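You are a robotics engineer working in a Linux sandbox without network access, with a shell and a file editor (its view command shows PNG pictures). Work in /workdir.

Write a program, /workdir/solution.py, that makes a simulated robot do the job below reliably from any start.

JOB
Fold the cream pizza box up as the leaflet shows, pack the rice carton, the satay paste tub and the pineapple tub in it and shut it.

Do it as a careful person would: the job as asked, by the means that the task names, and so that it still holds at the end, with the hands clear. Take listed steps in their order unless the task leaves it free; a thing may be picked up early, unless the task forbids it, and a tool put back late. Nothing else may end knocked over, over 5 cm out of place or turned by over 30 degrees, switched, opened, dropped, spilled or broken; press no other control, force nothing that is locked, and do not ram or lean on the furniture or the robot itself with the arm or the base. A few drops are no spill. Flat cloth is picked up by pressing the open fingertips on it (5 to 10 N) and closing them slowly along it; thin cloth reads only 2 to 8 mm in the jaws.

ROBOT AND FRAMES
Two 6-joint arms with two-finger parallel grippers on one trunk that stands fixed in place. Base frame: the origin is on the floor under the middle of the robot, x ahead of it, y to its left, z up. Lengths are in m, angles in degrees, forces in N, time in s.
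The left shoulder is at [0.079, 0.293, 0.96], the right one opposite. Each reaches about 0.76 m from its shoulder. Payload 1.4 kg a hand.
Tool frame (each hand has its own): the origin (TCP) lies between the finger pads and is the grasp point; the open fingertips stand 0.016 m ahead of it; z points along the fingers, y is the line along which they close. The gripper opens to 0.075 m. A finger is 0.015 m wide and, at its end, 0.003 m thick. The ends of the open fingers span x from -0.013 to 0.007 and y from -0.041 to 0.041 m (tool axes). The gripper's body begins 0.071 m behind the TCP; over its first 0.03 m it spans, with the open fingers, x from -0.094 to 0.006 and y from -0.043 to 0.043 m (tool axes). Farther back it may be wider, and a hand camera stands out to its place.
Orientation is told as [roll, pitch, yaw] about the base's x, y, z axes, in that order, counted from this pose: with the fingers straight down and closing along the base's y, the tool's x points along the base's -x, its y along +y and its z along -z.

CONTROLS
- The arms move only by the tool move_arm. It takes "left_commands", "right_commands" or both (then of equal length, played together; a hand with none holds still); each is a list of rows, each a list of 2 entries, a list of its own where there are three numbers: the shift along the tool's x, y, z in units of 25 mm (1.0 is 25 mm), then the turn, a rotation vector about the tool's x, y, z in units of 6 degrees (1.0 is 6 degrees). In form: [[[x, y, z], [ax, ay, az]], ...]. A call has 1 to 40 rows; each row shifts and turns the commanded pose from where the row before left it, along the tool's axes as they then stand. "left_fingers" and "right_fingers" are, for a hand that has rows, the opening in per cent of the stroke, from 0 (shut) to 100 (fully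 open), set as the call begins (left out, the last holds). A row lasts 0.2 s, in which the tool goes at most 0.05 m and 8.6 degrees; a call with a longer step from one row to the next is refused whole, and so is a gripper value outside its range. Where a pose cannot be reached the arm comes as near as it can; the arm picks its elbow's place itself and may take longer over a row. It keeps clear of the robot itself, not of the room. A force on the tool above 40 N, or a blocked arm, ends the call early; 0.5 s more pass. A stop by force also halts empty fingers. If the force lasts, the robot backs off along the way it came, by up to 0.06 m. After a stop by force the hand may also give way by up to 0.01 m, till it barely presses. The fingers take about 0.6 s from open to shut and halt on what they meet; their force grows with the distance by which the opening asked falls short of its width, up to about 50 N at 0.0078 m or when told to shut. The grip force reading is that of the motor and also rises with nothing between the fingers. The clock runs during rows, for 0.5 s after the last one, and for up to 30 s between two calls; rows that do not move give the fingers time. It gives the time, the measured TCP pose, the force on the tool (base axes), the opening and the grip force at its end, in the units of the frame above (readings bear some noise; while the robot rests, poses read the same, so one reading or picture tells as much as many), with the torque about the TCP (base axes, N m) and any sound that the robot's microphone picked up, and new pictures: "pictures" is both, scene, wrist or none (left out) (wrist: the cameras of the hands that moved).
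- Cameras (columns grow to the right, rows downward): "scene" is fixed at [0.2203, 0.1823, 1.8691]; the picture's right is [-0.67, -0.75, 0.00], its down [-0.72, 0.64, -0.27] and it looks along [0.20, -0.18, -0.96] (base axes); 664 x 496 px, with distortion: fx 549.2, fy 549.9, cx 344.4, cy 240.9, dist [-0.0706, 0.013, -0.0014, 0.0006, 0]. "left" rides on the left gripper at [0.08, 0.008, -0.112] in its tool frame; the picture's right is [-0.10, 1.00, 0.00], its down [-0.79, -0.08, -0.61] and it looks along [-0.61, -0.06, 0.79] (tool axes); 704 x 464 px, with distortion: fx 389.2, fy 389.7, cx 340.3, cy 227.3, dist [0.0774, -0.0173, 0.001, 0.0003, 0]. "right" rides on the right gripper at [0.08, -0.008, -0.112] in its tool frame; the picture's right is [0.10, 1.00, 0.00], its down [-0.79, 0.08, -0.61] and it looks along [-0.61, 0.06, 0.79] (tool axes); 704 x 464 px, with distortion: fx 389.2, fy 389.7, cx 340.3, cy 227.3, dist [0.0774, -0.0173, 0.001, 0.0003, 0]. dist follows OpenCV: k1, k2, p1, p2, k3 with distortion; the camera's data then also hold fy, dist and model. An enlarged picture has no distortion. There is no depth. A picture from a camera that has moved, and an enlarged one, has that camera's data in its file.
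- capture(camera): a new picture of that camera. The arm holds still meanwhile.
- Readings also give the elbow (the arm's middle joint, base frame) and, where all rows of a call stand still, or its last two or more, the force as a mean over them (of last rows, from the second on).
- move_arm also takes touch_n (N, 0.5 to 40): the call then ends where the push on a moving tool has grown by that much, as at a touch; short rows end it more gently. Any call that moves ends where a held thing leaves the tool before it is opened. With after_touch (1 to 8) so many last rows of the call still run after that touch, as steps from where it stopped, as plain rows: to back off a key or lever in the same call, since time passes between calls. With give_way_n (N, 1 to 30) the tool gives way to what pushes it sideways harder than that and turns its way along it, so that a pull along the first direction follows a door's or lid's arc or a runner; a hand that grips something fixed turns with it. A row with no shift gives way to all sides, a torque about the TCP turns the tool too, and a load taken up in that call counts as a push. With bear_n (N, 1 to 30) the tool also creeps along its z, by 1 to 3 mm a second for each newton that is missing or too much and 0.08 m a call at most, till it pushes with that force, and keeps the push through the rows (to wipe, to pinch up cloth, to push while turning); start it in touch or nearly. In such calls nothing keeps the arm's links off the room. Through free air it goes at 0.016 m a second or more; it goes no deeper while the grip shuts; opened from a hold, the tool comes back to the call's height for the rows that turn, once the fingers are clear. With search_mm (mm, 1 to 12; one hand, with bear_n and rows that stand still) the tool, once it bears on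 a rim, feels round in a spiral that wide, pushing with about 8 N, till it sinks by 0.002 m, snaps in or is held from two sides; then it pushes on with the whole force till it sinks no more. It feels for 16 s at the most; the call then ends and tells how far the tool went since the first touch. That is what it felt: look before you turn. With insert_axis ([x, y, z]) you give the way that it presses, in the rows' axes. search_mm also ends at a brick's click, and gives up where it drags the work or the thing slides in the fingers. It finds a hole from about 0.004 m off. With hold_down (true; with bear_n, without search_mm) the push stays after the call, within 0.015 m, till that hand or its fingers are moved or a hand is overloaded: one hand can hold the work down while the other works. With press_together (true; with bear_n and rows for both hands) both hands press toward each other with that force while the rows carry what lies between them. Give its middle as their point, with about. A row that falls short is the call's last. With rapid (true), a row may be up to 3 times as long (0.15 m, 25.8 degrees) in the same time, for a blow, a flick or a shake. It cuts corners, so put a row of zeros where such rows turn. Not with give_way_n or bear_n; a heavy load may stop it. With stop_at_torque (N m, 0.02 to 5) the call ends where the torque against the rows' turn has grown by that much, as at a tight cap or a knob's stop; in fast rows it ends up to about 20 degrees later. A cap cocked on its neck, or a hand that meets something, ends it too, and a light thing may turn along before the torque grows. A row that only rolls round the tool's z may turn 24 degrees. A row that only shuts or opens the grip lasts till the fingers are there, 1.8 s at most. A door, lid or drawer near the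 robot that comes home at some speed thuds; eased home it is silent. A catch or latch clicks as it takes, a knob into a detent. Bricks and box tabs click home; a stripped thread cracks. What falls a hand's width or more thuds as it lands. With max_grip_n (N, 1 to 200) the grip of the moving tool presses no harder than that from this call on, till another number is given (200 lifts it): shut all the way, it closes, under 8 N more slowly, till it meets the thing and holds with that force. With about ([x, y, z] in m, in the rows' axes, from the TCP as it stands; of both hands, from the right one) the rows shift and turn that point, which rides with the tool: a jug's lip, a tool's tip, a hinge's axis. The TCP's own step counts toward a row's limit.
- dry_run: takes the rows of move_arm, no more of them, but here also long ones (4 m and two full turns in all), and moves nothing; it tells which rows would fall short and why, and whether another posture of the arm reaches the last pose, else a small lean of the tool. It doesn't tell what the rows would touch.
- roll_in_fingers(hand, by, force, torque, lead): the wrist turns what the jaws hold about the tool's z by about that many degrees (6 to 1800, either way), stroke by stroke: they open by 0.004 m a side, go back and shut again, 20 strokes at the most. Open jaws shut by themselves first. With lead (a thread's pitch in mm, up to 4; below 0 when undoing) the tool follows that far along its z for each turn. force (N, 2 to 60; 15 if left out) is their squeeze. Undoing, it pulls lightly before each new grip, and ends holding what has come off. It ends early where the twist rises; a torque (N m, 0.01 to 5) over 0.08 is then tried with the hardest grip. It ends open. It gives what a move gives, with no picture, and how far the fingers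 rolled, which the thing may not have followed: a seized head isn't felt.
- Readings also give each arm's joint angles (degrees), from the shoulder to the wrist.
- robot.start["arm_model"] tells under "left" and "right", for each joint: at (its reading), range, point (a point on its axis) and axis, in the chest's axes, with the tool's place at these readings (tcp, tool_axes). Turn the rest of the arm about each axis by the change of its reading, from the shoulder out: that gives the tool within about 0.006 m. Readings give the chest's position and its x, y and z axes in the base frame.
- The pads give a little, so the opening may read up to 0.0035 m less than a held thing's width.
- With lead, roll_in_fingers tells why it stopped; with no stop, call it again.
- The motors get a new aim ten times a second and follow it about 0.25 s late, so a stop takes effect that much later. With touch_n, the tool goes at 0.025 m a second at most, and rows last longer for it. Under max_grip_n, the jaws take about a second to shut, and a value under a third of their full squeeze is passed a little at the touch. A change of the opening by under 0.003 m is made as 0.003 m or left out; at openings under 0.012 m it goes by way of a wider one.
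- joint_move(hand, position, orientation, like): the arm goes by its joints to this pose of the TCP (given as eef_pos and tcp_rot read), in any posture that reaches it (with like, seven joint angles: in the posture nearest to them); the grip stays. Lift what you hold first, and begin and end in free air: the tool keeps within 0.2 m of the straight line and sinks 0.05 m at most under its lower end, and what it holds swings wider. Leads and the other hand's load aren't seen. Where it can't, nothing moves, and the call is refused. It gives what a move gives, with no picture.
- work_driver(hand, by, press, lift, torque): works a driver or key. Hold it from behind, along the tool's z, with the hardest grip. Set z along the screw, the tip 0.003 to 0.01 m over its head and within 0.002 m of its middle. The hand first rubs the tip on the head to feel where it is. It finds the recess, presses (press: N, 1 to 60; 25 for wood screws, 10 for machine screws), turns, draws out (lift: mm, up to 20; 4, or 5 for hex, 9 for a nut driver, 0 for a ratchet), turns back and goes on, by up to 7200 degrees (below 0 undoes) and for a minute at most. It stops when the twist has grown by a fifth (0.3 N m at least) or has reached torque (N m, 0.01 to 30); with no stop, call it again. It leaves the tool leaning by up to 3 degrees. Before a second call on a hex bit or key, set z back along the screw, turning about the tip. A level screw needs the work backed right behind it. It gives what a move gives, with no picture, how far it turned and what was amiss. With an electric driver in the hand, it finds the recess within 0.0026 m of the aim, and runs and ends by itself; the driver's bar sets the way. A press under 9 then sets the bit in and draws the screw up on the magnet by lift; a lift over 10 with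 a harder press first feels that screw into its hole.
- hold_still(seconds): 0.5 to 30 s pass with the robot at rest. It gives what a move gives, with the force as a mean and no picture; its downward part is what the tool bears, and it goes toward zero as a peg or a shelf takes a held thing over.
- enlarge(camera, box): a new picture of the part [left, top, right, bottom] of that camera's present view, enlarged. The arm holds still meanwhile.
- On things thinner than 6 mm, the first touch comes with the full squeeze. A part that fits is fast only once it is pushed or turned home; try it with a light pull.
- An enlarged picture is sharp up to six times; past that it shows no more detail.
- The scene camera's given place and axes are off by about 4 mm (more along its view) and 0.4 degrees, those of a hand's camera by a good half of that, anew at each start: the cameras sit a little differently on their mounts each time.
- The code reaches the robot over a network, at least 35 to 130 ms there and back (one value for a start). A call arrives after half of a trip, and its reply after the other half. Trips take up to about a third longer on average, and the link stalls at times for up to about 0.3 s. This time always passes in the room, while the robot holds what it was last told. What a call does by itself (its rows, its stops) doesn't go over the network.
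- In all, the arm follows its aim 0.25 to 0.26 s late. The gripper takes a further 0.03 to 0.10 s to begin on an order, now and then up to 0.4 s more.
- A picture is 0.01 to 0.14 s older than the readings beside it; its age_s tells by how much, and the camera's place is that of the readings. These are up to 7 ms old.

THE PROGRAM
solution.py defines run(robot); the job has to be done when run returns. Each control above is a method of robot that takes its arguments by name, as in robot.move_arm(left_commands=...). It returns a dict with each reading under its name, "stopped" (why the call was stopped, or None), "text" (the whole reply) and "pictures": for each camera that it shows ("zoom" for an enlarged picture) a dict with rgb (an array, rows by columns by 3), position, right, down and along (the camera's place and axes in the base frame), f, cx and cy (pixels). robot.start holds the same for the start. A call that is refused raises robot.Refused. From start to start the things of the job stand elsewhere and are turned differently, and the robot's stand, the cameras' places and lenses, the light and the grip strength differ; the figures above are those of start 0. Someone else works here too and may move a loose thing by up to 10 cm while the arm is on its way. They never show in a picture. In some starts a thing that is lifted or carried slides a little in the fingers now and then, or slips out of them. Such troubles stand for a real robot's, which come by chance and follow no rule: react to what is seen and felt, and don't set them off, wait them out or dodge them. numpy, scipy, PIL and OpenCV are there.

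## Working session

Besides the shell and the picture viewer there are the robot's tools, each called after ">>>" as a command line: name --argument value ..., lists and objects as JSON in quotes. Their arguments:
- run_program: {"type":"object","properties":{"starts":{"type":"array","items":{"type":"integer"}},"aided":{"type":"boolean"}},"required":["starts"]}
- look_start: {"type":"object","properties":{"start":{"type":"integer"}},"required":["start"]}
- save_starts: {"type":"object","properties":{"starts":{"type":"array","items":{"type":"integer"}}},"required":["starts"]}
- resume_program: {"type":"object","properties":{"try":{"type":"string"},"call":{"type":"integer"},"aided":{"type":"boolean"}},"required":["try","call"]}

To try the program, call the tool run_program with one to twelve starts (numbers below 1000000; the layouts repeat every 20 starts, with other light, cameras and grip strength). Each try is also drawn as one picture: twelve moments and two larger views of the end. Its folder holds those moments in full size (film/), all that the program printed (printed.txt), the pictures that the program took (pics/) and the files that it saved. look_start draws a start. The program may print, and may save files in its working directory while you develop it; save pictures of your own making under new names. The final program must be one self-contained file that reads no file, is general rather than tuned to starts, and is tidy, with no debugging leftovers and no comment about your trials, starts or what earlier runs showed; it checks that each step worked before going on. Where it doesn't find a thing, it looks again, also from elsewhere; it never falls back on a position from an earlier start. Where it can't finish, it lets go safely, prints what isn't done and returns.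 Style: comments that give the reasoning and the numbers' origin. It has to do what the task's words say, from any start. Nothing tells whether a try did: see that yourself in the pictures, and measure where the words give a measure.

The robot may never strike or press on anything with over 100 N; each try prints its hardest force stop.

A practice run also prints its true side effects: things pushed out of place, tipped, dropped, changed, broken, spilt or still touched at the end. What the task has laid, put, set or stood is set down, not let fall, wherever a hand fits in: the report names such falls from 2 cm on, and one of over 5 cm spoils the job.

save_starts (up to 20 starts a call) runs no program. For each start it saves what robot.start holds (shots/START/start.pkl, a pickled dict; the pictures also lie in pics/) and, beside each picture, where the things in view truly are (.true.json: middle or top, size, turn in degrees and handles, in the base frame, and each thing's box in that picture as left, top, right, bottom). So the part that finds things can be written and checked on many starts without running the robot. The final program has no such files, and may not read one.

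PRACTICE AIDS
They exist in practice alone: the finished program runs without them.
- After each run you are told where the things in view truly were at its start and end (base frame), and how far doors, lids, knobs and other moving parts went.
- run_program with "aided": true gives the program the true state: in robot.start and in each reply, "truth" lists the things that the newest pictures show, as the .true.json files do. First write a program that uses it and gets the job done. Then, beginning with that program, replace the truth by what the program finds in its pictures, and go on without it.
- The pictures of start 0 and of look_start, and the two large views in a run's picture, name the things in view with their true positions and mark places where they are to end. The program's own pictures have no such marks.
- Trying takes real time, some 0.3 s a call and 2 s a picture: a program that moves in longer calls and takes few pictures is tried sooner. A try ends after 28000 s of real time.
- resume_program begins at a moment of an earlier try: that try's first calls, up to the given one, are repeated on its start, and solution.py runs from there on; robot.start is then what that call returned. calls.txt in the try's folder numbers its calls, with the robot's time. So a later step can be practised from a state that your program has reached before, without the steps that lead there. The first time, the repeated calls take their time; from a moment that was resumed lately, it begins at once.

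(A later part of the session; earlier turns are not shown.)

```bash
cd /workdir; cat dev/base.py dev/kin.py
```

```text
import numpy as np, cv2, pickle
from scipy.spatial.transform import Rotation as Rot
np.set_printoptions(precision=4,suppress=True,linewidth=200)
R0=np.diag([-1.,1,-1])
def rpy(r,p,y): return Rot.from_euler('xyz',[r,p,y],degrees=True).as_matrix()@R0
def to_rpy(R): return Rot.from_matrix(R@R0).as_euler('xyz',degrees=True)
def rv(axis,deg): 
    a=np.array(axis,float); return Rot.from_rotvec(a/np.linalg.norm(a)*np.radians(deg)).as_matrix()
def ang(A,B): return np.degrees(Rot.from_matrix(A.T@B).magnitude())
A=np.array
import builtins
def print(*a):
    with open('log.txt','a') as f: builtins.print(*a,file=f)
class Bot:
    def __init__(s,robot,cmd=None):
        s.r=robot; s.last=robot.start; s.n=0; s.T={}
        s.cmd=cmd or {h:s.pose(h) for h in ('left','right')}
        s.note(robot.start)
    def note(s,r):
        t=r.get('truth')
        if t:
            if isinstance(t,dict): t=t['things']
            s.new=[]
            for x in t:
                n=x['name'].replace('cream pizza ','');n=n.replace('box ','') if n!='box' else n
                s.T[n]=x; s.new.append(n)
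    def extra(s):
        for l in s.last['text'].split('\n'):
            if not l.startswith(('t:','left_','right_','chest','left joints allow','right joints allow')): print('   >>',l)
    def pose(s,h): return A(s.last[h+'_eef_pos']),rpy(*s.last[h+'_tcp_rot'])
    def rows(s,h,way):
        p,R=s.cmd[h]; out=[]
        for q,Q in way:
            out.append([list(R.T@(q-p)/0.025),list(np.degrees(Rot.from_matrix(R.T@Q).as_rotvec())/6)]); p,R=q,Q
        return out
    def line(s,a,b,step=0.03,dang=7,n=None):
        (p,R),(q,Q)=a,b
        n=n or max(1,int(np.ceil(max(np.linalg.norm(q-p)/step,ang(R,Q)/dang))))
        w=Rot.from_matrix(R.T@Q).as_rotvec()
        return [(p+(q-p)*k/n,R@Rot.from_rotvec(w*k/n).as_matrix()) for k in range(1,n+1)]
    def play(s,ways,fingers={},**kw):
        if len(ways)==1:
            for h,w in ways.items(): ways={h:[x for a,c in zip([s.cmd[h]]+w,w) for x in s.line(a,c,0.048,8.3)]}
        n=max(len(w) for w in ways.values())
        ways={h:w+[w[-1]]*(n-len(w)) for h,w in ways.items()}
        for i in range(0,n,40):
            a={h+'_commands':s.rows(h,w[i:i+40]) for h,w in ways.items()}
            for h,f in fingers.items(): a[h+'_fingers']=f
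            k=dict(kw)
            if i+40<n: k.pop('pictures',None)
            s.last=s.r.move_arm(**a,**k); s.note(s.last); s.extra()
            for h,w in ways.items(): s.cmd[h]=w[i:i+40][-1]
            with open('data.pkl','ab') as fo: pickle.dump((dict(s.cmd),{k:v for k,v in s.last.items() if k not in ('pictures','truth','text')}),fo)
            if s.last['stopped']:
                print('STOP',s.last['stopped'])
                for h in ways: s.cmd[h]=s.pose(h)
                break
        return s.last
    def go(s,h,p,R=None,f=None,step=0.03,**kw):
        R=s.cmd[h][1] if R is None else R
        return s.play({h:s.line(s.cmd[h],(A(p,float),R),step)},{} if f is None else {h:f},**kw)
    def show(s,h,tag=''):
        p,R=s.pose(h); c,C=s.cmd[h]
        print(tag,h,'t',s.last['t'],'pos',p,'err mm',np.round((p-c)*1000,1),'rot',np.round(np.degrees(Rot.from_matrix(R@C.T).as_rotvec()),1),'F',s.last[h+'_ft_force'],'gap',s.last[h+'_finger_gap'])
    def save(s,name,pic):
        cv2.imwrite(name+'.png',pic['rgb'][...,::-1]); pickle.dump(pic,open(name+'.pkl','wb'))
    def snap(s,cam,name=None):
        r=s.r.capture(camera=cam); s.note(r); pic=r['pictures'][cam]
        if name: s.save(name,pic)
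        return pic
    def zoom(s,P,rad,name=None,cam='scene'):
        c=s.r.start['pictures'][cam] if cam=='scene' and 'scene' in s.r.start['pictures'] else s.snap(cam)
        uv=project(c,A([P],float))[0]; d=np.linalg.norm(A(P)-c['position']); w=rad*c['f']/d; H,W=c['rgb'].shape[:2]
        b=[max(0,uv[0]-w*W/H),max(0,uv[1]-w),min(W,uv[0]+w*W/H),min(H,uv[1]+w)]
        r=s.r.enlarge(camera=cam,box=[int(x) for x in b]); s.note(r); pic=r['pictures']['zoom']
        if name: s.save(name,pic)
        return pic
    def crop(s,cam,box,name):
        r=s.r.enlarge(camera=cam,box=box); s.note(r); s.save(name,r['pictures']['zoom'])
    def angles(s,tag=''):
        b=s.T['box']
        print(tag,'box',b['centre'],b['yaw'],b['tilt'],' '.join(f"{''.join(w[0] for w in k.split()).upper()}={v['now']:.0f}" for k,v in s.T.items() if 'now' in v and k in s.new and abs(v['now'])>0.6),'| unseen',','.join(''.join(w[0] for w in k.split()).upper() for k,v in s.T.items() if ('now' in v or k=='box') and k not in s.new))
def project(c,P):
    X=(P-c['position'])@A([c['right'],c['down'],c['along']]).T
    x,y=X[...,0]/X[...,2],X[...,1]/X[...,2]
    if 'dist' in c:
        k1,k2,p1,p2,k3=c['dist']; r=x*x+y*y; g=1+k1*r+k2*r*r+k3*r**3
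        x,y=x*g+2*p1*x*y+p2*(r+2*x*x),y*g+p1*(r+2*y*y)+2*p2*x*y
    return np.stack([c['f']*x+c['cx'],c.get('fy',c['f'])*y+c['cy']],-1)
def unit(v): v=A(v,float); return v/np.linalg.norm(v)
def tool(z,xh):
    z=unit(z); x=unit(A(xh,float)-z*(z@A(xh,float))); return np.stack([x,np.cross(z,x),z],1)
UP=A([0,0,1.])
class Frame:
    def __init__(s,c,yaw):
        s.c=A([c[0],c[1],0.74]); s.R=rv(UP,yaw); s.ex,s.ey=s.R[:,0],s.R[:,1]; s.yaw=yaw
    def P(s,x,y,z=0): return s.c+s.R@A([x,y,z])/1000
    def inv(s,p): return np.round(s.R.T@(p-s.c)*1000,1)
def sind(a): return np.sin(np.radians(a))
def cosd(a): return np.cos(np.radians(a))
def at(P,R,tip): return P-R@A(tip)
def fk_model(m,q):
    """Frames by the start's arm model; returns TCP, R (base frame, chest at z .96)."""
    R=np.eye(3); t=np.zeros(3)
    for i in range(7):
        ax=A(m['axis'][i])
        if not ax.any(): continue
        Q=rv(ax,q[i]-m['at'][i]); p=A(m['point'][i])
        t=t+R@(p-Q@p); R=R@Q
    return R@A(m['tcp'])+t+A([0,0,.96]),R@A(m['tool_axes']).T
L1,L2,L3,L4,OFF=0.264,0.2522,0.074,0.1665,0.0437
def ik(h,p,R):
    """joint angles (6) as the robot reads them, margin (deg, m), and link points"""
    sg=1 if h=='left' else -1
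    B=A([0.06,0.3*sg,0.96]); W=p-OFF*R[:,0]-L4*R[:,2]
    az=np.arctan2(W[1]-B[1],W[0]-B[0]); r=A([np.cos(az),np.sin(az),0]); n=A([-r[1],r[0],0]); z=R[:,2]
    side=np.arcsin(np.clip(z@n,-1,1)); pit=np.arctan2(z@r,-z[2])   # pit: 0 down, + outward
    u=np.sin(pit)*r+A([0,0,-np.cos(pit)]); a5=np.cos(pit)*r+A([0,0,np.sin(pit)])
    J4=W-L3*u; S=B+0.02*r; d=J4-S; dr,dz=d@r,d[2]; D=np.hypot(dr,dz)
    reach=L1+L2-D; Dc=min(D,L1+L2-1e-6)
    al=np.arccos(np.clip((L1*L1+Dc*Dc-L2*L2)/(2*L1*Dc),-1,1)); q2=np.pi/2-np.arctan2(dz,dr)-al
    E=S+L1*(np.sin(q2)*r+A([0,0,np.cos(q2)])); f=J4-E; fa=np.arctan2(f@r,f[2])
    q3=np.degrees(fa-q2)+13.76; q4=180-np.degrees(pit)-np.degrees(q2)-q3
    q6=np.degrees(np.arctan2(np.cross(-a5,R[:,0])@(-z),-a5@R[:,0]))
    q=A([-sg*np.degrees(az),np.degrees(q2),q3,q4,90+sg*np.degrees(side),sg*q6])
    lo=A([-148,-88,2,-88,2,-118]); hi=A([173,118,175,88,178,118])
    return q,min((q-lo).min(),(hi-q).min()),reach,(S,E,J4,W)
def fk(h,q):
    """TCP pose and Jacobian (about the TCP) for six joint readings."""
    sg=1 if h=='left' else -1
    B=A([0.06,0.3*sg,0.96]); az=-sg*q[0]; r=A([cosd(az),sind(az),0]); n=A([-r[1],r[0],0])
    S=B+0.02*r; E=S+L1*(sind(q[1])*r+cosd(q[1])*UP); fa=q[1]+q[2]-13.76
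    J4=E+L2*(sind(fa)*r+cosd(fa)*UP); pit=180-q[1]-q[2]-q[3]
    u=sind(pit)*r-cosd(pit)*UP; a5=cosd(pit)*r+sind(pit)*UP; W=J4+L3*u
    side=sg*(q[4]-90); z=cosd(side)*u+sind(side)*n
    x=rv(-z,sg*q[5])@(-a5); R=np.stack([x,np.cross(z,x),z],1); p=W+OFF*x+L4*z
    J=A([np.r_[np.cross(a,p-o),a] for a,o in ((-sg*UP,B),(n,S),(n,E),(n,J4),(sg*a5,W),(-sg*z,W))]).T
    return p,R,J
KQ=A([80,80,80,10,10,10.])
def pushing(h,p,R,f,at=(0,0,0)):
    """command that makes the tool, resting at (p,R), push with f at the tool point at"""
    q=ik(h,p,R)[0]; J=fk(h,q)[2]
    return fk(h,q+np.degrees(J.T@np.r_[f,np.cross(R@A(at),f)]/KQ))[:2]
```

```bash
cd /workdir; cat dev/vk.py dev/model.py dev/pnp.py dev/arm.py
```

```text
# vectorised kinematics, clearance
def dot(a,b): return (a*b).sum(-1)
def col(a): return A(a)[...,None]
def mv(R,v): return np.einsum('...ij,...j->...i',R,A(v,float))
SG={'left':1,'right':-1}; OTHER={'left':'right','right':'left'}
QLO,QHI=A([-148,-88,2,-88,2,-118]),A([173,118,175,88,178,118])
def vik(h,p,R):
    sg=SG[h]; B=A([0.06,0.3*sg,0.96]); x,z=R[...,0],R[...,2]; W=p-OFF*x-L4*z
    az=np.arctan2(W[...,1]-B[1],W[...,0]-B[0]); r=np.stack([np.cos(az),np.sin(az),0*az],-1); n=np.cross(UP,r)
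    side=np.arcsin(np.clip(dot(z,n),-1,1)); pit=np.arctan2(dot(z,r),-z[...,2])
    u=col(np.sin(pit))*r-col(np.cos(pit))*UP; a5=col(np.cos(pit))*r+col(np.sin(pit))*UP
    d=W-L3*u-B-0.02*r; dr,dz=dot(d,r),d[...,2]; D=np.hypot(dr,dz); reach=L1+L2-D; D=np.minimum(D,L1+L2-1e-6)
    al=np.arccos(np.clip((L1*L1+D*D-L2*L2)/(2*L1*D),-1,1)); q2=np.pi/2-np.arctan2(dz,dr)-al
    fa=np.arctan2(dr-L1*np.sin(q2),dz-L1*np.cos(q2))%(2*np.pi); q3=fa-q2+np.radians(13.76)
    q6=np.arctan2(dot(np.cross(a5,x),z),-dot(a5,x))
    q=np.degrees(np.stack([-sg*az,q2,q3,np.pi-pit-q2-q3,np.pi/2+sg*side,sg*q6],-1))
    return q,np.minimum(np.minimum(q-QLO,QHI-q).min(-1),reach*400)
def vfk(h,q):
    """link frames [(origin, axes)] x4 and the Jacobian"""
    sg=SG[h]; B=A([0.06,0.3*sg,0.96]); q=A(q,float); az=-sg*q[...,0]; r=np.stack([cosd(az),sind(az),0*az],-1); n=np.cross(UP,r)
    way=lambda a:col(sind(a))*r+col(cosd(a))*UP
    S=B+0.02*r; E=S+L1*way(q[...,1]); f=way(q[...,1]+q[...,2]-13.76); J4=E+L2*f
    u=way(q[...,1:4].sum(-1)); a5=np.cross(u,n); W=J4+L3*u
    side=sg*(q[...,4]-90); z=col(cosd(side))*u+col(sind(side))*n; t=sg*q[...,5]
    x=-col(cosd(t))*a5+col(sind(t))*np.cross(z,a5); p=W+OFF*x+L4*z
    fr=lambda x,z:np.stack([x,np.cross(z,x),z],-1)
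    J=np.stack([np.concatenate([np.cross(a,p-o),a+0*p],-1) for a,o in ((-sg*UP,B),(n,S),(n,E),(n,J4),(sg*a5,W),(-sg*z,W))],-1)
    return [(J4,fr(np.cross(n,f),f)),(W,fr(-a5,u)),(W,fr(-a5,z)),(p,fr(x,z))],J
def loaded(h,q,f,tip):
    L,J=vfk(h,q); f=A(f,float)+0*L[3][0]
    return q+np.degrees(np.einsum('...ij,...i->...j',J,np.concatenate([f,np.cross(mv(L[3][1],tip),f)],-1))/KQ)
CAPS=[(0,0,[-35,-35,-250],[-15,7,-35],35),(0,0,[0,-9,9],[-5,11,7],39),(1,0,[-5,21,-54],[-15,-9,-24],28),(1,0,[-72,0,-1],[8,0,-2],33),(2,0,[0,0,0],[0,0,60],30),
 (3,0,[-91,-46,-83],[-91,46,-83],3),(3,0,[-44,-44,-96],[-44,44,-96],3),(3,0,[-4,-45,-77],[-4,45,-77],3),(3,0,[-91,-46,-83],[-4,-45,-77],3),(3,0,[-91,46,-83],[-4,45,-77],3),(3,0,[-21,0,-134],[79,0,-118],6),(3,0,[86,0,-110],[97,0,-124],12)]
for s in (-1,1): CAPS+=[(3,s,[8,2*s,18],[-3,16*s,-48],2),(3,s,[-3,4*s,14],[-88,11*s,-48],2),(3,s,[13,29*s,-43],[-96,24*s,-53],2),(3,s,[0,3*s,14],[-96,24*s,-53],2),(3,s,[5,3*s,14],[10,27*s,-45],2)]
_CL=A([c[0] for c in CAPS]); _CS=A([c[1] for c in CAPS]); _CP=A([[c[2],c[3]] for c in CAPS])/1000.; _CR=A([c[4] for c in CAPS])/1000.
def vcaps(h,q,g):
    L,_=vfk(h,q); O=np.stack([l[0] for l in L],-2)[...,_CL,:]; Q=np.stack([l[1] for l in L],-3)[...,_CL,:,:]; P=_CP.copy(); P[:,:,1]+=(_CS*g/2)[:,None]
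    return (np.einsum('...cij,ckj->...cki',Q,P)+O[...,None,:]).astype(np.float32)
def segdist(a0,a1,b0,b1):
    d1,d2,r=a1-a0,b1-b0,a0-b0
    a,e,f,c,b=dot(d1,d1)+1e-12,dot(d2,d2)+1e-12,dot(d2,r),dot(d1,r),dot(d1,d2)
    s=np.clip((b*f-c*e)/(a*e-b*b+1e-14),0,1); t=np.clip((b*s+f)/e,0,1); s=np.clip((b*t-c)/a,0,1)
    return np.linalg.norm(r+d1*s[...,None]-d2*t[...,None],axis=-1)
def vapart(a,b):
    return (segdist(a[...,:,None,0,:],a[...,:,None,1,:],b[...,None,:,0,:],b[...,None,:,1,:])-_CR[:,None]-_CR[None]).min((-1,-2))
def hands(F,leans,towards,spins):
    g=A([(l,t,s) for l in leans for t in (towards if l else towards[:1]) for s in spins],float)
    d=lambda a:np.stack([cosd(a),sind(a),0*a],-1)@F.R.T; c=d(g[:,2])
    return g,Rot.from_rotvec(np.cross(UP,d(g[:,1]))*col(g[:,0]),degrees=True).as_matrix()@np.stack([c,np.cross(-UP,c),-UP+0*c],-1)
LOWPTS=A([(-94,y,-36) for y in (-24,24)]+[(7,y,-48) for y in (-26,26)]+[(x,y,-60) for x in (-94,6) for y in (-43,43)]+[(100,y,z) for y in (-21,21) for z in (-105,-135)])/1000
def pick_holder(h,P,N,ways,gap,F,want=.02,verbose=True,pts=None):
    """orientation for a finger that presses at P with N while the other hand goes along ways"""
    g,R=hands(F,(0,10,20,30,40,50),range(0,360,20),range(0,360,20)); p=P-mv(R,[0,0,.016]); q,m=vik(h,p,R)
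    ok=(m>6)&((p[:,2,None]+R[:,2]@LOWPTS.T).min(1)>.755)
    g,R,p,q=g[ok],R[ok],p[ok],q[ok]; qc=loaded(h,q,[0,0,-N],[0,0,.016]); off=np.linalg.norm(vfk(h,qc)[0][3][0]-p,axis=1)
    o=OTHER[h]; qs=[]
    for w in ways:
        qw,mw=vik(o,w[0],w[1]); qs.append(qw)
        if len(w)>2: qs.append(loaded(o,qw,w[2],w[3]))
    cw=vcaps(o,A(qs),gap); best=None
    for i in np.argsort(off):
        if np.minimum(qc[i]-QLO,QHI-qc[i]).min()<2 or body_gap(h,vcaps(h,A([q[i],qc[i]]),0)).min()<0: continue
        if pts is not None and hand_gap(p[i],R[i],0,pts)<.006: continue
        d=vapart(vcaps(h,A([q[i],qc[i]]),0)[:,None],cw[None]).min()
        if best is None or d>best[0]: best=d,i
        if d>want: break
    d,i=best
    if verbose: print('holder',g[i],'clear',round(d*1000),'off',round(off[i]*1000))
    return R[i]
def body_gap(h,C):
    P=C[...,3:,:,:]; r=_CR[3:,None]
    plate=np.hypot(np.maximum(P[...,0]-.163,0),np.maximum(P[...,2]-.865,0))-r
    post=np.hypot(np.maximum(np.hypot(P[...,0]-.06,abs(P[...,1])-.3)-.125,0),np.maximum(P[...,2]-1.0,0))-r
    return np.minimum(plate,post).min((-1,-2))
from scipy.spatial import ConvexHull
def _planes(v):
    e=ConvexHull(A(v,float)/1000).equations; return np.unique(e.round(6),axis=0).astype(np.float32)
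def _box(x,y,z): return [(a,b,c) for a in x for b in y for c in z]
FINGER=[(6,0,16),(-6,0,16),(6,3,16),(-6,3,16),(7,0,-52),(7,25,-52),(-94,0,-35),(-94,0,-52),(-94,20,-35),(-94,25,-52)]
_FING=_planes(FINGER); _REST=[_planes(_box((-94,6),(-43,43),(-55,-101))),_planes(_box((-76,-12),(-32,32),(-101,-200))),_planes(_box((68,102),(-22,22),(-100,-138))),_planes(_box((-20,70),(-9,9),(-114,-142)))]
def hand_gap(p,R,gap,pts,skip=None):
    """least distance of the points to the hand, for each pose"""
    X=np.einsum('...ji,...mj->...mi',R,pts-p[...,None,:]).astype(np.float32); d=lambda E,X:(X@E[:,:3].T+E[:,3]).max(-1)
    Y=X.copy(); Y[...,1]=abs(Y[...,1])-gap/2; f=d(_FING,Y)
    if skip is not None: f=np.where(np.linalg.norm(X-A(skip[0],np.float32),axis=-1)<skip[1],1,f)
    return np.min([f]+[d(E,X) for E in _REST],0).min(-1)
TH=3.0
def _sym(half): return half+[(-x,y) for x,y in half[::-1]]
def _panels():
    X,Y=A([1.,0,0]),A([0,1.,0]); P={}
    P['base']=(None,None,None,_sym([(81.5,-86.5),(81.5,86.5)]))
    P['front']=('base',(0,-86.5),-X,_sym([(83,-131.7),(83,-92),(81.5,-86.5)]))
    P['top']=('front',(0,-131.5),-X,_sym([(78.7,-138.5),(78.7,-131.5)]))
    P['inner']=('top',(0,-138.5),-X,_sym([(28,-181.5),(30,-184.5),(60,-184.5),(62,-181.5),(75.8,-181.5),(78.7,-138.5)]))
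    P['back']=('base',(0,86.5),X,_sym([(81.5,86.5),(81.5,131.7)]))
    P['lid']=('back',(0,131.5),X,_sym([(77.5,131.5),(77.5,294.6)]))
    P['flap']=('lid',(0,294.6),X,_sym([(72,294.6),(60.5,331)]))
    for s,n in ((-1,'-'),(1,'+')):
        m=lambda pts:[(s*x,y) for x,y in pts][::s]
        P['side'+n]=('base',(s*81.5,0),-s*Y,m([(81.5,-83.5),(126.3,-83.5),(126.3,83.5),(81.5,83.5)]))
        P['fear'+n]=('side'+n,(s*104,-83.3),-X,m([(84.5,-142),(115,-142),(124.7,-122),(124.7,-83.5),(84.5,-83.5)]))
        P['bear'+n]=('side'+n,(s*104,83.3),X,m([(84.5,83.5),(124.7,83.5),(124.7,115.5),(115,135.3),(84.5,135.3)]))
        P['wing'+n]=('lid',(s*77,213),-s*Y,m([(77,138),(84.5,139.3),(92,144.3),(99,152.5),(106.5,164.3),(113.7,178.7),(113.7,273),(77,286.7)]))
    return P
PANELS=_panels()
TRUE={'front':'front wall','top':'wall top','inner':'inner wall','back':'back wall','lid':'lid','flap':'lid flap','side-':'left side','side+':'right side','fear-':'left front ear','fear+':'right front ear','bear-':'left back ear','bear+':'right back ear','wing-':'left lid wing','wing+':'right lid wing'}
def posed(angles):
    """panel -> (R,t): flat blank coordinates (mm) into the box frame"""
    T={}
    for n,(par,piv,ax,_) in PANELS.items():
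        if par is None: T[n]=(np.eye(3),np.zeros(3)); continue
        R,t=T[par]; Q=rv(ax,angles.get(n,0.)); p=A([*piv,TH/2]); T[n]=(R@Q,t+R@(p-Q@p))
    return T
def _inside(poly,q):
    x,y=q[...,0],q[...,1]; c=np.zeros(x.shape,bool)
    for (x0,y0),(x1,y1) in zip(poly,poly[1:]+poly[:1]):
        if y0!=y1: c^=((y0>y)!=(y1>y))&(x<x0+(y-y0)*(x1-x0)/(y1-y0))
    return c
def outline(step=4.,clear=5.):
    """points on the blank's free edges: panel, flat xy, outward normal"""
    out=[]
    for n,(_,_,_,poly) in PANELS.items():
        for a,b in zip(poly,poly[1:]+poly[:1]):
            a,b=A(a,float),A(b,float); L=np.linalg.norm(b-a)
            if L<6: continue
            t=(b-a)/L; nn=A([t[1],-t[0]]); k=int((L-3)/step)+1
            for s in (np.arange(k)+.5)/k*(L-3)+1.5:
                q=a+t*s
                if not any(_inside(P[3],A([q+nn*d for d in (1,clear/2,clear)])).any() for P in PANELS.values()): out.append((n,q,nn))
    return [o[0] for o in out],A([o[1] for o in out]),A([o[2] for o in out])
def _grid(poly,step=8.):
    v=A(poly,float); lo,hi=v.min(0),v.max(0)
    g=np.stack(np.meshgrid(np.arange(lo[0]+step/2,hi[0],step),np.arange(lo[1]+step/2,hi[1],step)),-1).reshape(-1,2)
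    e=[a+(b-a)*t for a,b in zip(v,np.roll(v,-1,0)) for t in np.linspace(0,1,int(np.linalg.norm(b-a)/4)+1,endpoint=False)]
    q=np.r_[g[_inside(poly,g)],e]; return np.c_[q,np.full(len(q),TH/2)]
GRID={n:_grid(P[3]) for n,P in PANELS.items()}
def cloud(F,angles,names=None):
    return F.c+np.vstack([GRID[n]@Q.T+t for n,(Q,t) in posed(angles).items() if names is None or n in names])@F.R.T/1000
from scipy.optimize import least_squares
from scipy.ndimage import map_coordinates
def cam_of(pic): return A(pic['position'],float),Rot.from_matrix(A([pic['right'],pic['down'],pic['along']]).T).as_matrix()
def proj(pic,cam,P):
    c=dict(pic); c['position']=cam[0]; c['right'],c['down'],c['along']=cam[1].T
    return project(c,P)
def redness(pic):
    im=cv2.GaussianBlur(pic['rgb'].astype(np.float32),(0,0),0.8)+2
    return np.log(im[...,0]/im[...,1]),im
OUT=outline()
def fit_flat(pic,F,cam,verbose=None):
    rg,im=redness(pic); H,W=rg.shape
    g=(rg<-0.03)&(rg>-0.32)&(im[...,1]>40)&(np.log(im[...,2]/im[...,1])<-0.04)
    tab=np.median(rg[g]); card=tab+0.245
    e=im[...,0]-np.exp(tab)*im[...,1]
    bright=np.median(im[...,1][abs(rg-card)<0.05])
    _,q,nn=OUT; P=lambda q,z:F.c+np.c_[q,z*np.ones(len(q))]@F.R.T/1000
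    face=np.einsum('ij,ij->i',np.c_[nn,0*nn[:,0]]@F.R.T,cam[0]-P(q,0))>0
    X=P(q,np.where(face,1.2,TH)); X2=P(q+np.c_[-nn[:,1],nn[:,0]],np.where(face,1.2,TH)); Xo=P(q+nn,np.where(face,1.2,TH))
    piv=F.c
    def move(x): Q=Rot.from_rotvec(x[:3]).as_matrix(); return cam[0]+x[3:],Q@cam[1]
    x=np.zeros(6)
    for rng,sc in ((60,15),(40,8),(25,4),(12,2),(6,1),(4,.6),(4,.5)):
        c=move(x); u=proj(pic,c,X); t=proj(pic,c,X2)-u; n=np.c_[t[:,1],-t[:,0]]; n/=np.linalg.norm(n,axis=1)[:,None]; n*=np.sign(np.einsum('ij,ij->i',n,proj(pic,c,Xo)-u))[:,None]
        D=(X-c[0])@c[1]; ok=(D[:,2]>0.03)&(np.hypot(D[:,0],D[:,1])<1.3*D[:,2])&(u[:,0]>4)&(u[:,0]<W-5)&(u[:,1]>4)&(u[:,1]<H-5)
        s=np.arange(-rng-5,rng+5.1,.5); pts=u[ok,None]+n[ok,None]*s[None,:,None]; co=[pts[...,1],pts[...,0]]
        R_=map_coordinates(rg,co,order=1,cval=9); E=map_coordinates(e,co,order=1); G=map_coordinates(im[...,1],co,order=1)
        k=8; good=(abs(R_[:,:-2*k]-card)<0.09)&(abs(R_[:,2*k:]-tab)<0.09)&(G[:,:-2*k]>0.45*bright)&(G[:,2*k:]>0.15*bright)
        gr=(E[:,k-2:-k-2]-E[:,k+2:-k+2])*good; sm=s[k:-k]
        j=np.argmax(gr*np.exp(-(sm/rng)**2),1); ii=np.arange(len(j)); hit=gr[ii,j]>0.03*bright
        w=np.clip(E[:,k-2:-k-2]-E[:,k+2:-k+2],0,None)**2*(abs(sm[None]-sm[j][:,None])<=1.6); d=(w*sm).sum(1)/(w.sum(1)+1e-9)
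        idx=np.where(ok)[0][hit]; m=u[idx]+n[idx]*d[hit,None]
        if len(idx)<20: return None
        f=lambda x:np.r_[np.einsum('ij,ij->i',proj(pic,move(x),X[idx])-m,n[idx]),sc*x[:3]/0.05,sc*x[3:]/0.01]
        r=least_squares(f,x,loss='cauchy',f_scale=sc,x_scale=0.01); x=r.x
    res=r.fun[:-6]; cov=np.linalg.inv(r.jac.T@r.jac)*0.5**2
    if verbose:
        v=pic['rgb'][...,::-1].copy()
        for a in proj(pic,move(x),X)[ok]: cv2.circle(v,tuple(int(z) for z in a),1,(255,0,0),-1)
        for a,z in zip(m,res): cv2.circle(v,tuple(int(z) for z in a),1,(0,255,0) if abs(z)<1 else (0,0,255),-1)
        cv2.imwrite(verbose,v)
    return move(x),(abs(res)<1).sum(),len(res),np.median(abs(res)),np.sqrt(np.diag(cov)),(idx,res,m,n[idx],X[idx])
def true_frame(things):
    T={t['name'].replace('cream pizza box ',''):t for t in things}; S=[];D=[]
    C={'cream pizza box':(0,0),'left side':(-104,0),'right side':(104,0),'front wall':(0,-109),'back wall':(0,109),'lid':(0,213),'lid flap':(0,313),'inner wall':(0,-160.7),'wall top':(0,-135),'left back ear':(-104,108.8),'right back ear':(104,108.8),'left front ear':(-104,-111.8),'right front ear':(104,-111.8)}
    for k,v in C.items():
        if k in T: S.append(v); D.append(T[k]['centre'][:2])
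    S=A(S)/1000;D=A(D); s=S-S.mean(0); d=D-D.mean(0); a=np.arctan2((s[:,0]*d[:,1]-s[:,1]*d[:,0]).sum(),(s*d).sum())
    return Frame(D.mean(0)-rv(UP,np.degrees(a))[:2,:2]@S.mean(0),np.degrees(a))
CAL={14:{'left':([-0.29,-0.62,-0.09,0.74,0.5,1.82],[0,.17,-.07,1.33,.51,-.23],[4.34,-2.08,-1.1,-.08,-.03,.04]),
         'right':([0.37,0.08,-0.09,0.06,1.18,-0.71],[0,.1,-.14,.77,.63,0],[-0.02,-0.29,0.18,.04,-.29,0])},
     10:{'left':([1.49,-3.29,4.1,-2.52,1.44,-0.1],[0,.54,-.99,1.68,-.09,-.06],[-2.76,.17,1.06,.19,-.03,0]),
         'right':([.09,-1.92,1.25,-1.15,.76,4.07],[0,.24,.15,.34,.52,-.06],[-1.57,.86,.4,-.24,-.39,0])}}
class CBot(Bot):
    """Bot in true coordinates."""
    def __init__(s,robot,cal):
        super().__init__(robot); s.cal={h:[A(x,float) for x in v] for h,v in cal.items()}
        s.trim={h:np.zeros(6) for h in cal}; s.want={h:s.true(h) for h in cal}
    def dq(s,h,q):
        p,R,J=fk(h,q); G=J.T@np.r_[0,0,-10,np.cross(R@A([-.044,0,-.1]),[0,0,-10])]
        return s.cal[h][0]+s.cal[h][1]*G
    def q(s,h): return ik(h,*s.pose(h))[0]
    def true(s,h):
        q=s.q(h); return fk(h,q+s.dq(h,q))[:2]
    def aim(s,h,p,R,f=(0,0,0),tip=(0,0,0)):
        q,m,reach,_=ik(h,p,R)
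        if m<0 or reach<0: print('!! unreachable',h,q.round(0),round(reach,3))
        J=fk(h,q)[2]; f=A(f,float)
        return fk(h,q-s.dq(h,q)+s.trim[h]+np.degrees(J.T@np.r_[f,np.cross(R@A(tip,float),f)]/KQ))[:2]
    def move(s,h,way,f=None,step=0.03,hold=0,**kw):
        """way: list of (p,R[,force,tip])"""
        if isinstance(way,tuple): way=[way]
        cmds=[]; a=s.cmd[h]
        for w in way:
            c=s.aim(h,*w); cmds+=s.line(a,c,step); a=c
        s.want[h]=way[-1][:2]
        r=s.play({h:cmds+[cmds[-1]]*hold},{} if f is None else {h:f},**kw)
        if r['stopped'] and 'left the tool' in r['stopped']: return s.move(h,way[-1],f,step,hold,**kw)
        if 'other arm' in r['text'] or r['stopped'] and 'touch_n' not in kw: raise SystemError('short')
        return r
    def settle(s,h,n=2,tol=0.0007,**kw):
        for k in range(n):
            p,R=s.want[h]; t,T=s.true(h)
            if np.linalg.norm(p-t)<tol and ang(R,T)<0.5: break
            s.trim[h]=np.clip(s.trim[h]+0.8*(ik(h,p,R)[0]-ik(h,t,T)[0]),-1.5,1.5); s.move(h,(p,R),**kw)
    def servo(s,h,way,tip,tol=.003,n=3,fmax=14,each=None,gain=.8,**kw):
        off=ik(h,*s.cmd[h])[0]+s.dq(h,s.q(h))-ik(h,*s.true(h))[0]
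        for i,(p,R) in enumerate(w[:2] for w in way):
            q=ik(h,p,R)[0]
            for k in range(n):
                s.play({h:s.line(s.cmd[h],fk(h,q-s.dq(h,q)+off)[:2],.02)},**kw)
                if s.last['stopped'] or 'out of reach' in s.last['text']: raise SystemError('short')
                t,T=s.true(h); e=np.linalg.norm(t+T@A(tip)-p-R@A(tip))
                new=off+gain*(q-ik(h,t,T)[0]); f=np.linalg.lstsq(fk(h,q)[2].T,KQ*np.radians(new),rcond=None)[0][:3]
                off=new*min(1,fmax/np.linalg.norm(f))
                if e<tol: break
            if each: each(i,k)
    def tips(s,h,F,tag=''):
        p,R=s.true(h); g=s.last[h+'_finger_gap']
        print(tag,h[0],'t',s.last['t'],F.inv(p+R@A([0,-g/2,.016])),F.inv(p+R@A([0,g/2,.016])) if g>.002 else '','F',(F.R.T@A(s.last[h+'_ft_force'])).round(0),*(('gap',g,s.last[h+'_grip_force']) if .001<g<.03 else ()))
def things(r): return r['truth']['things'] if isinstance(r['truth'],dict) else r['truth']
def hand(F,lean,toward,spin):
    d=F.R@A([cosd(toward),sind(toward),0]); c=F.R@A([cosd(spin),sind(spin),0])
    return rv(np.cross(UP,d),lean)@tool(-UP,c)
T0=[0,0,.016]
def hold(b,h,P,R,N,side=(0,0,0)):
    H=lambda z,n:(at(P+UP*z,R,T0),R,-UP*n+A(side)*n/N,T0)
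    b.move(h,H(.06,0),0); b.move(h,H(.009,0)); b.settle(h); b.move(h,[H(0,0),H(0,5)],step=.004); b.move(h,H(0,N),step=.01)
def rep(b,F,n,*names):
    for h,p in b.last.get('pictures',{}).items(): b.save(h[0]+n,p)
    bx=b.T['box']; print('  ##',n,' '.join(f"{k}={b.T[TRUE[k]]['now']}{'' if TRUE[k] in b.new else '?'}" for k in names),'box',F.inv(A(bx['centre'])),bx['yaw'],bx['tilt'])
```

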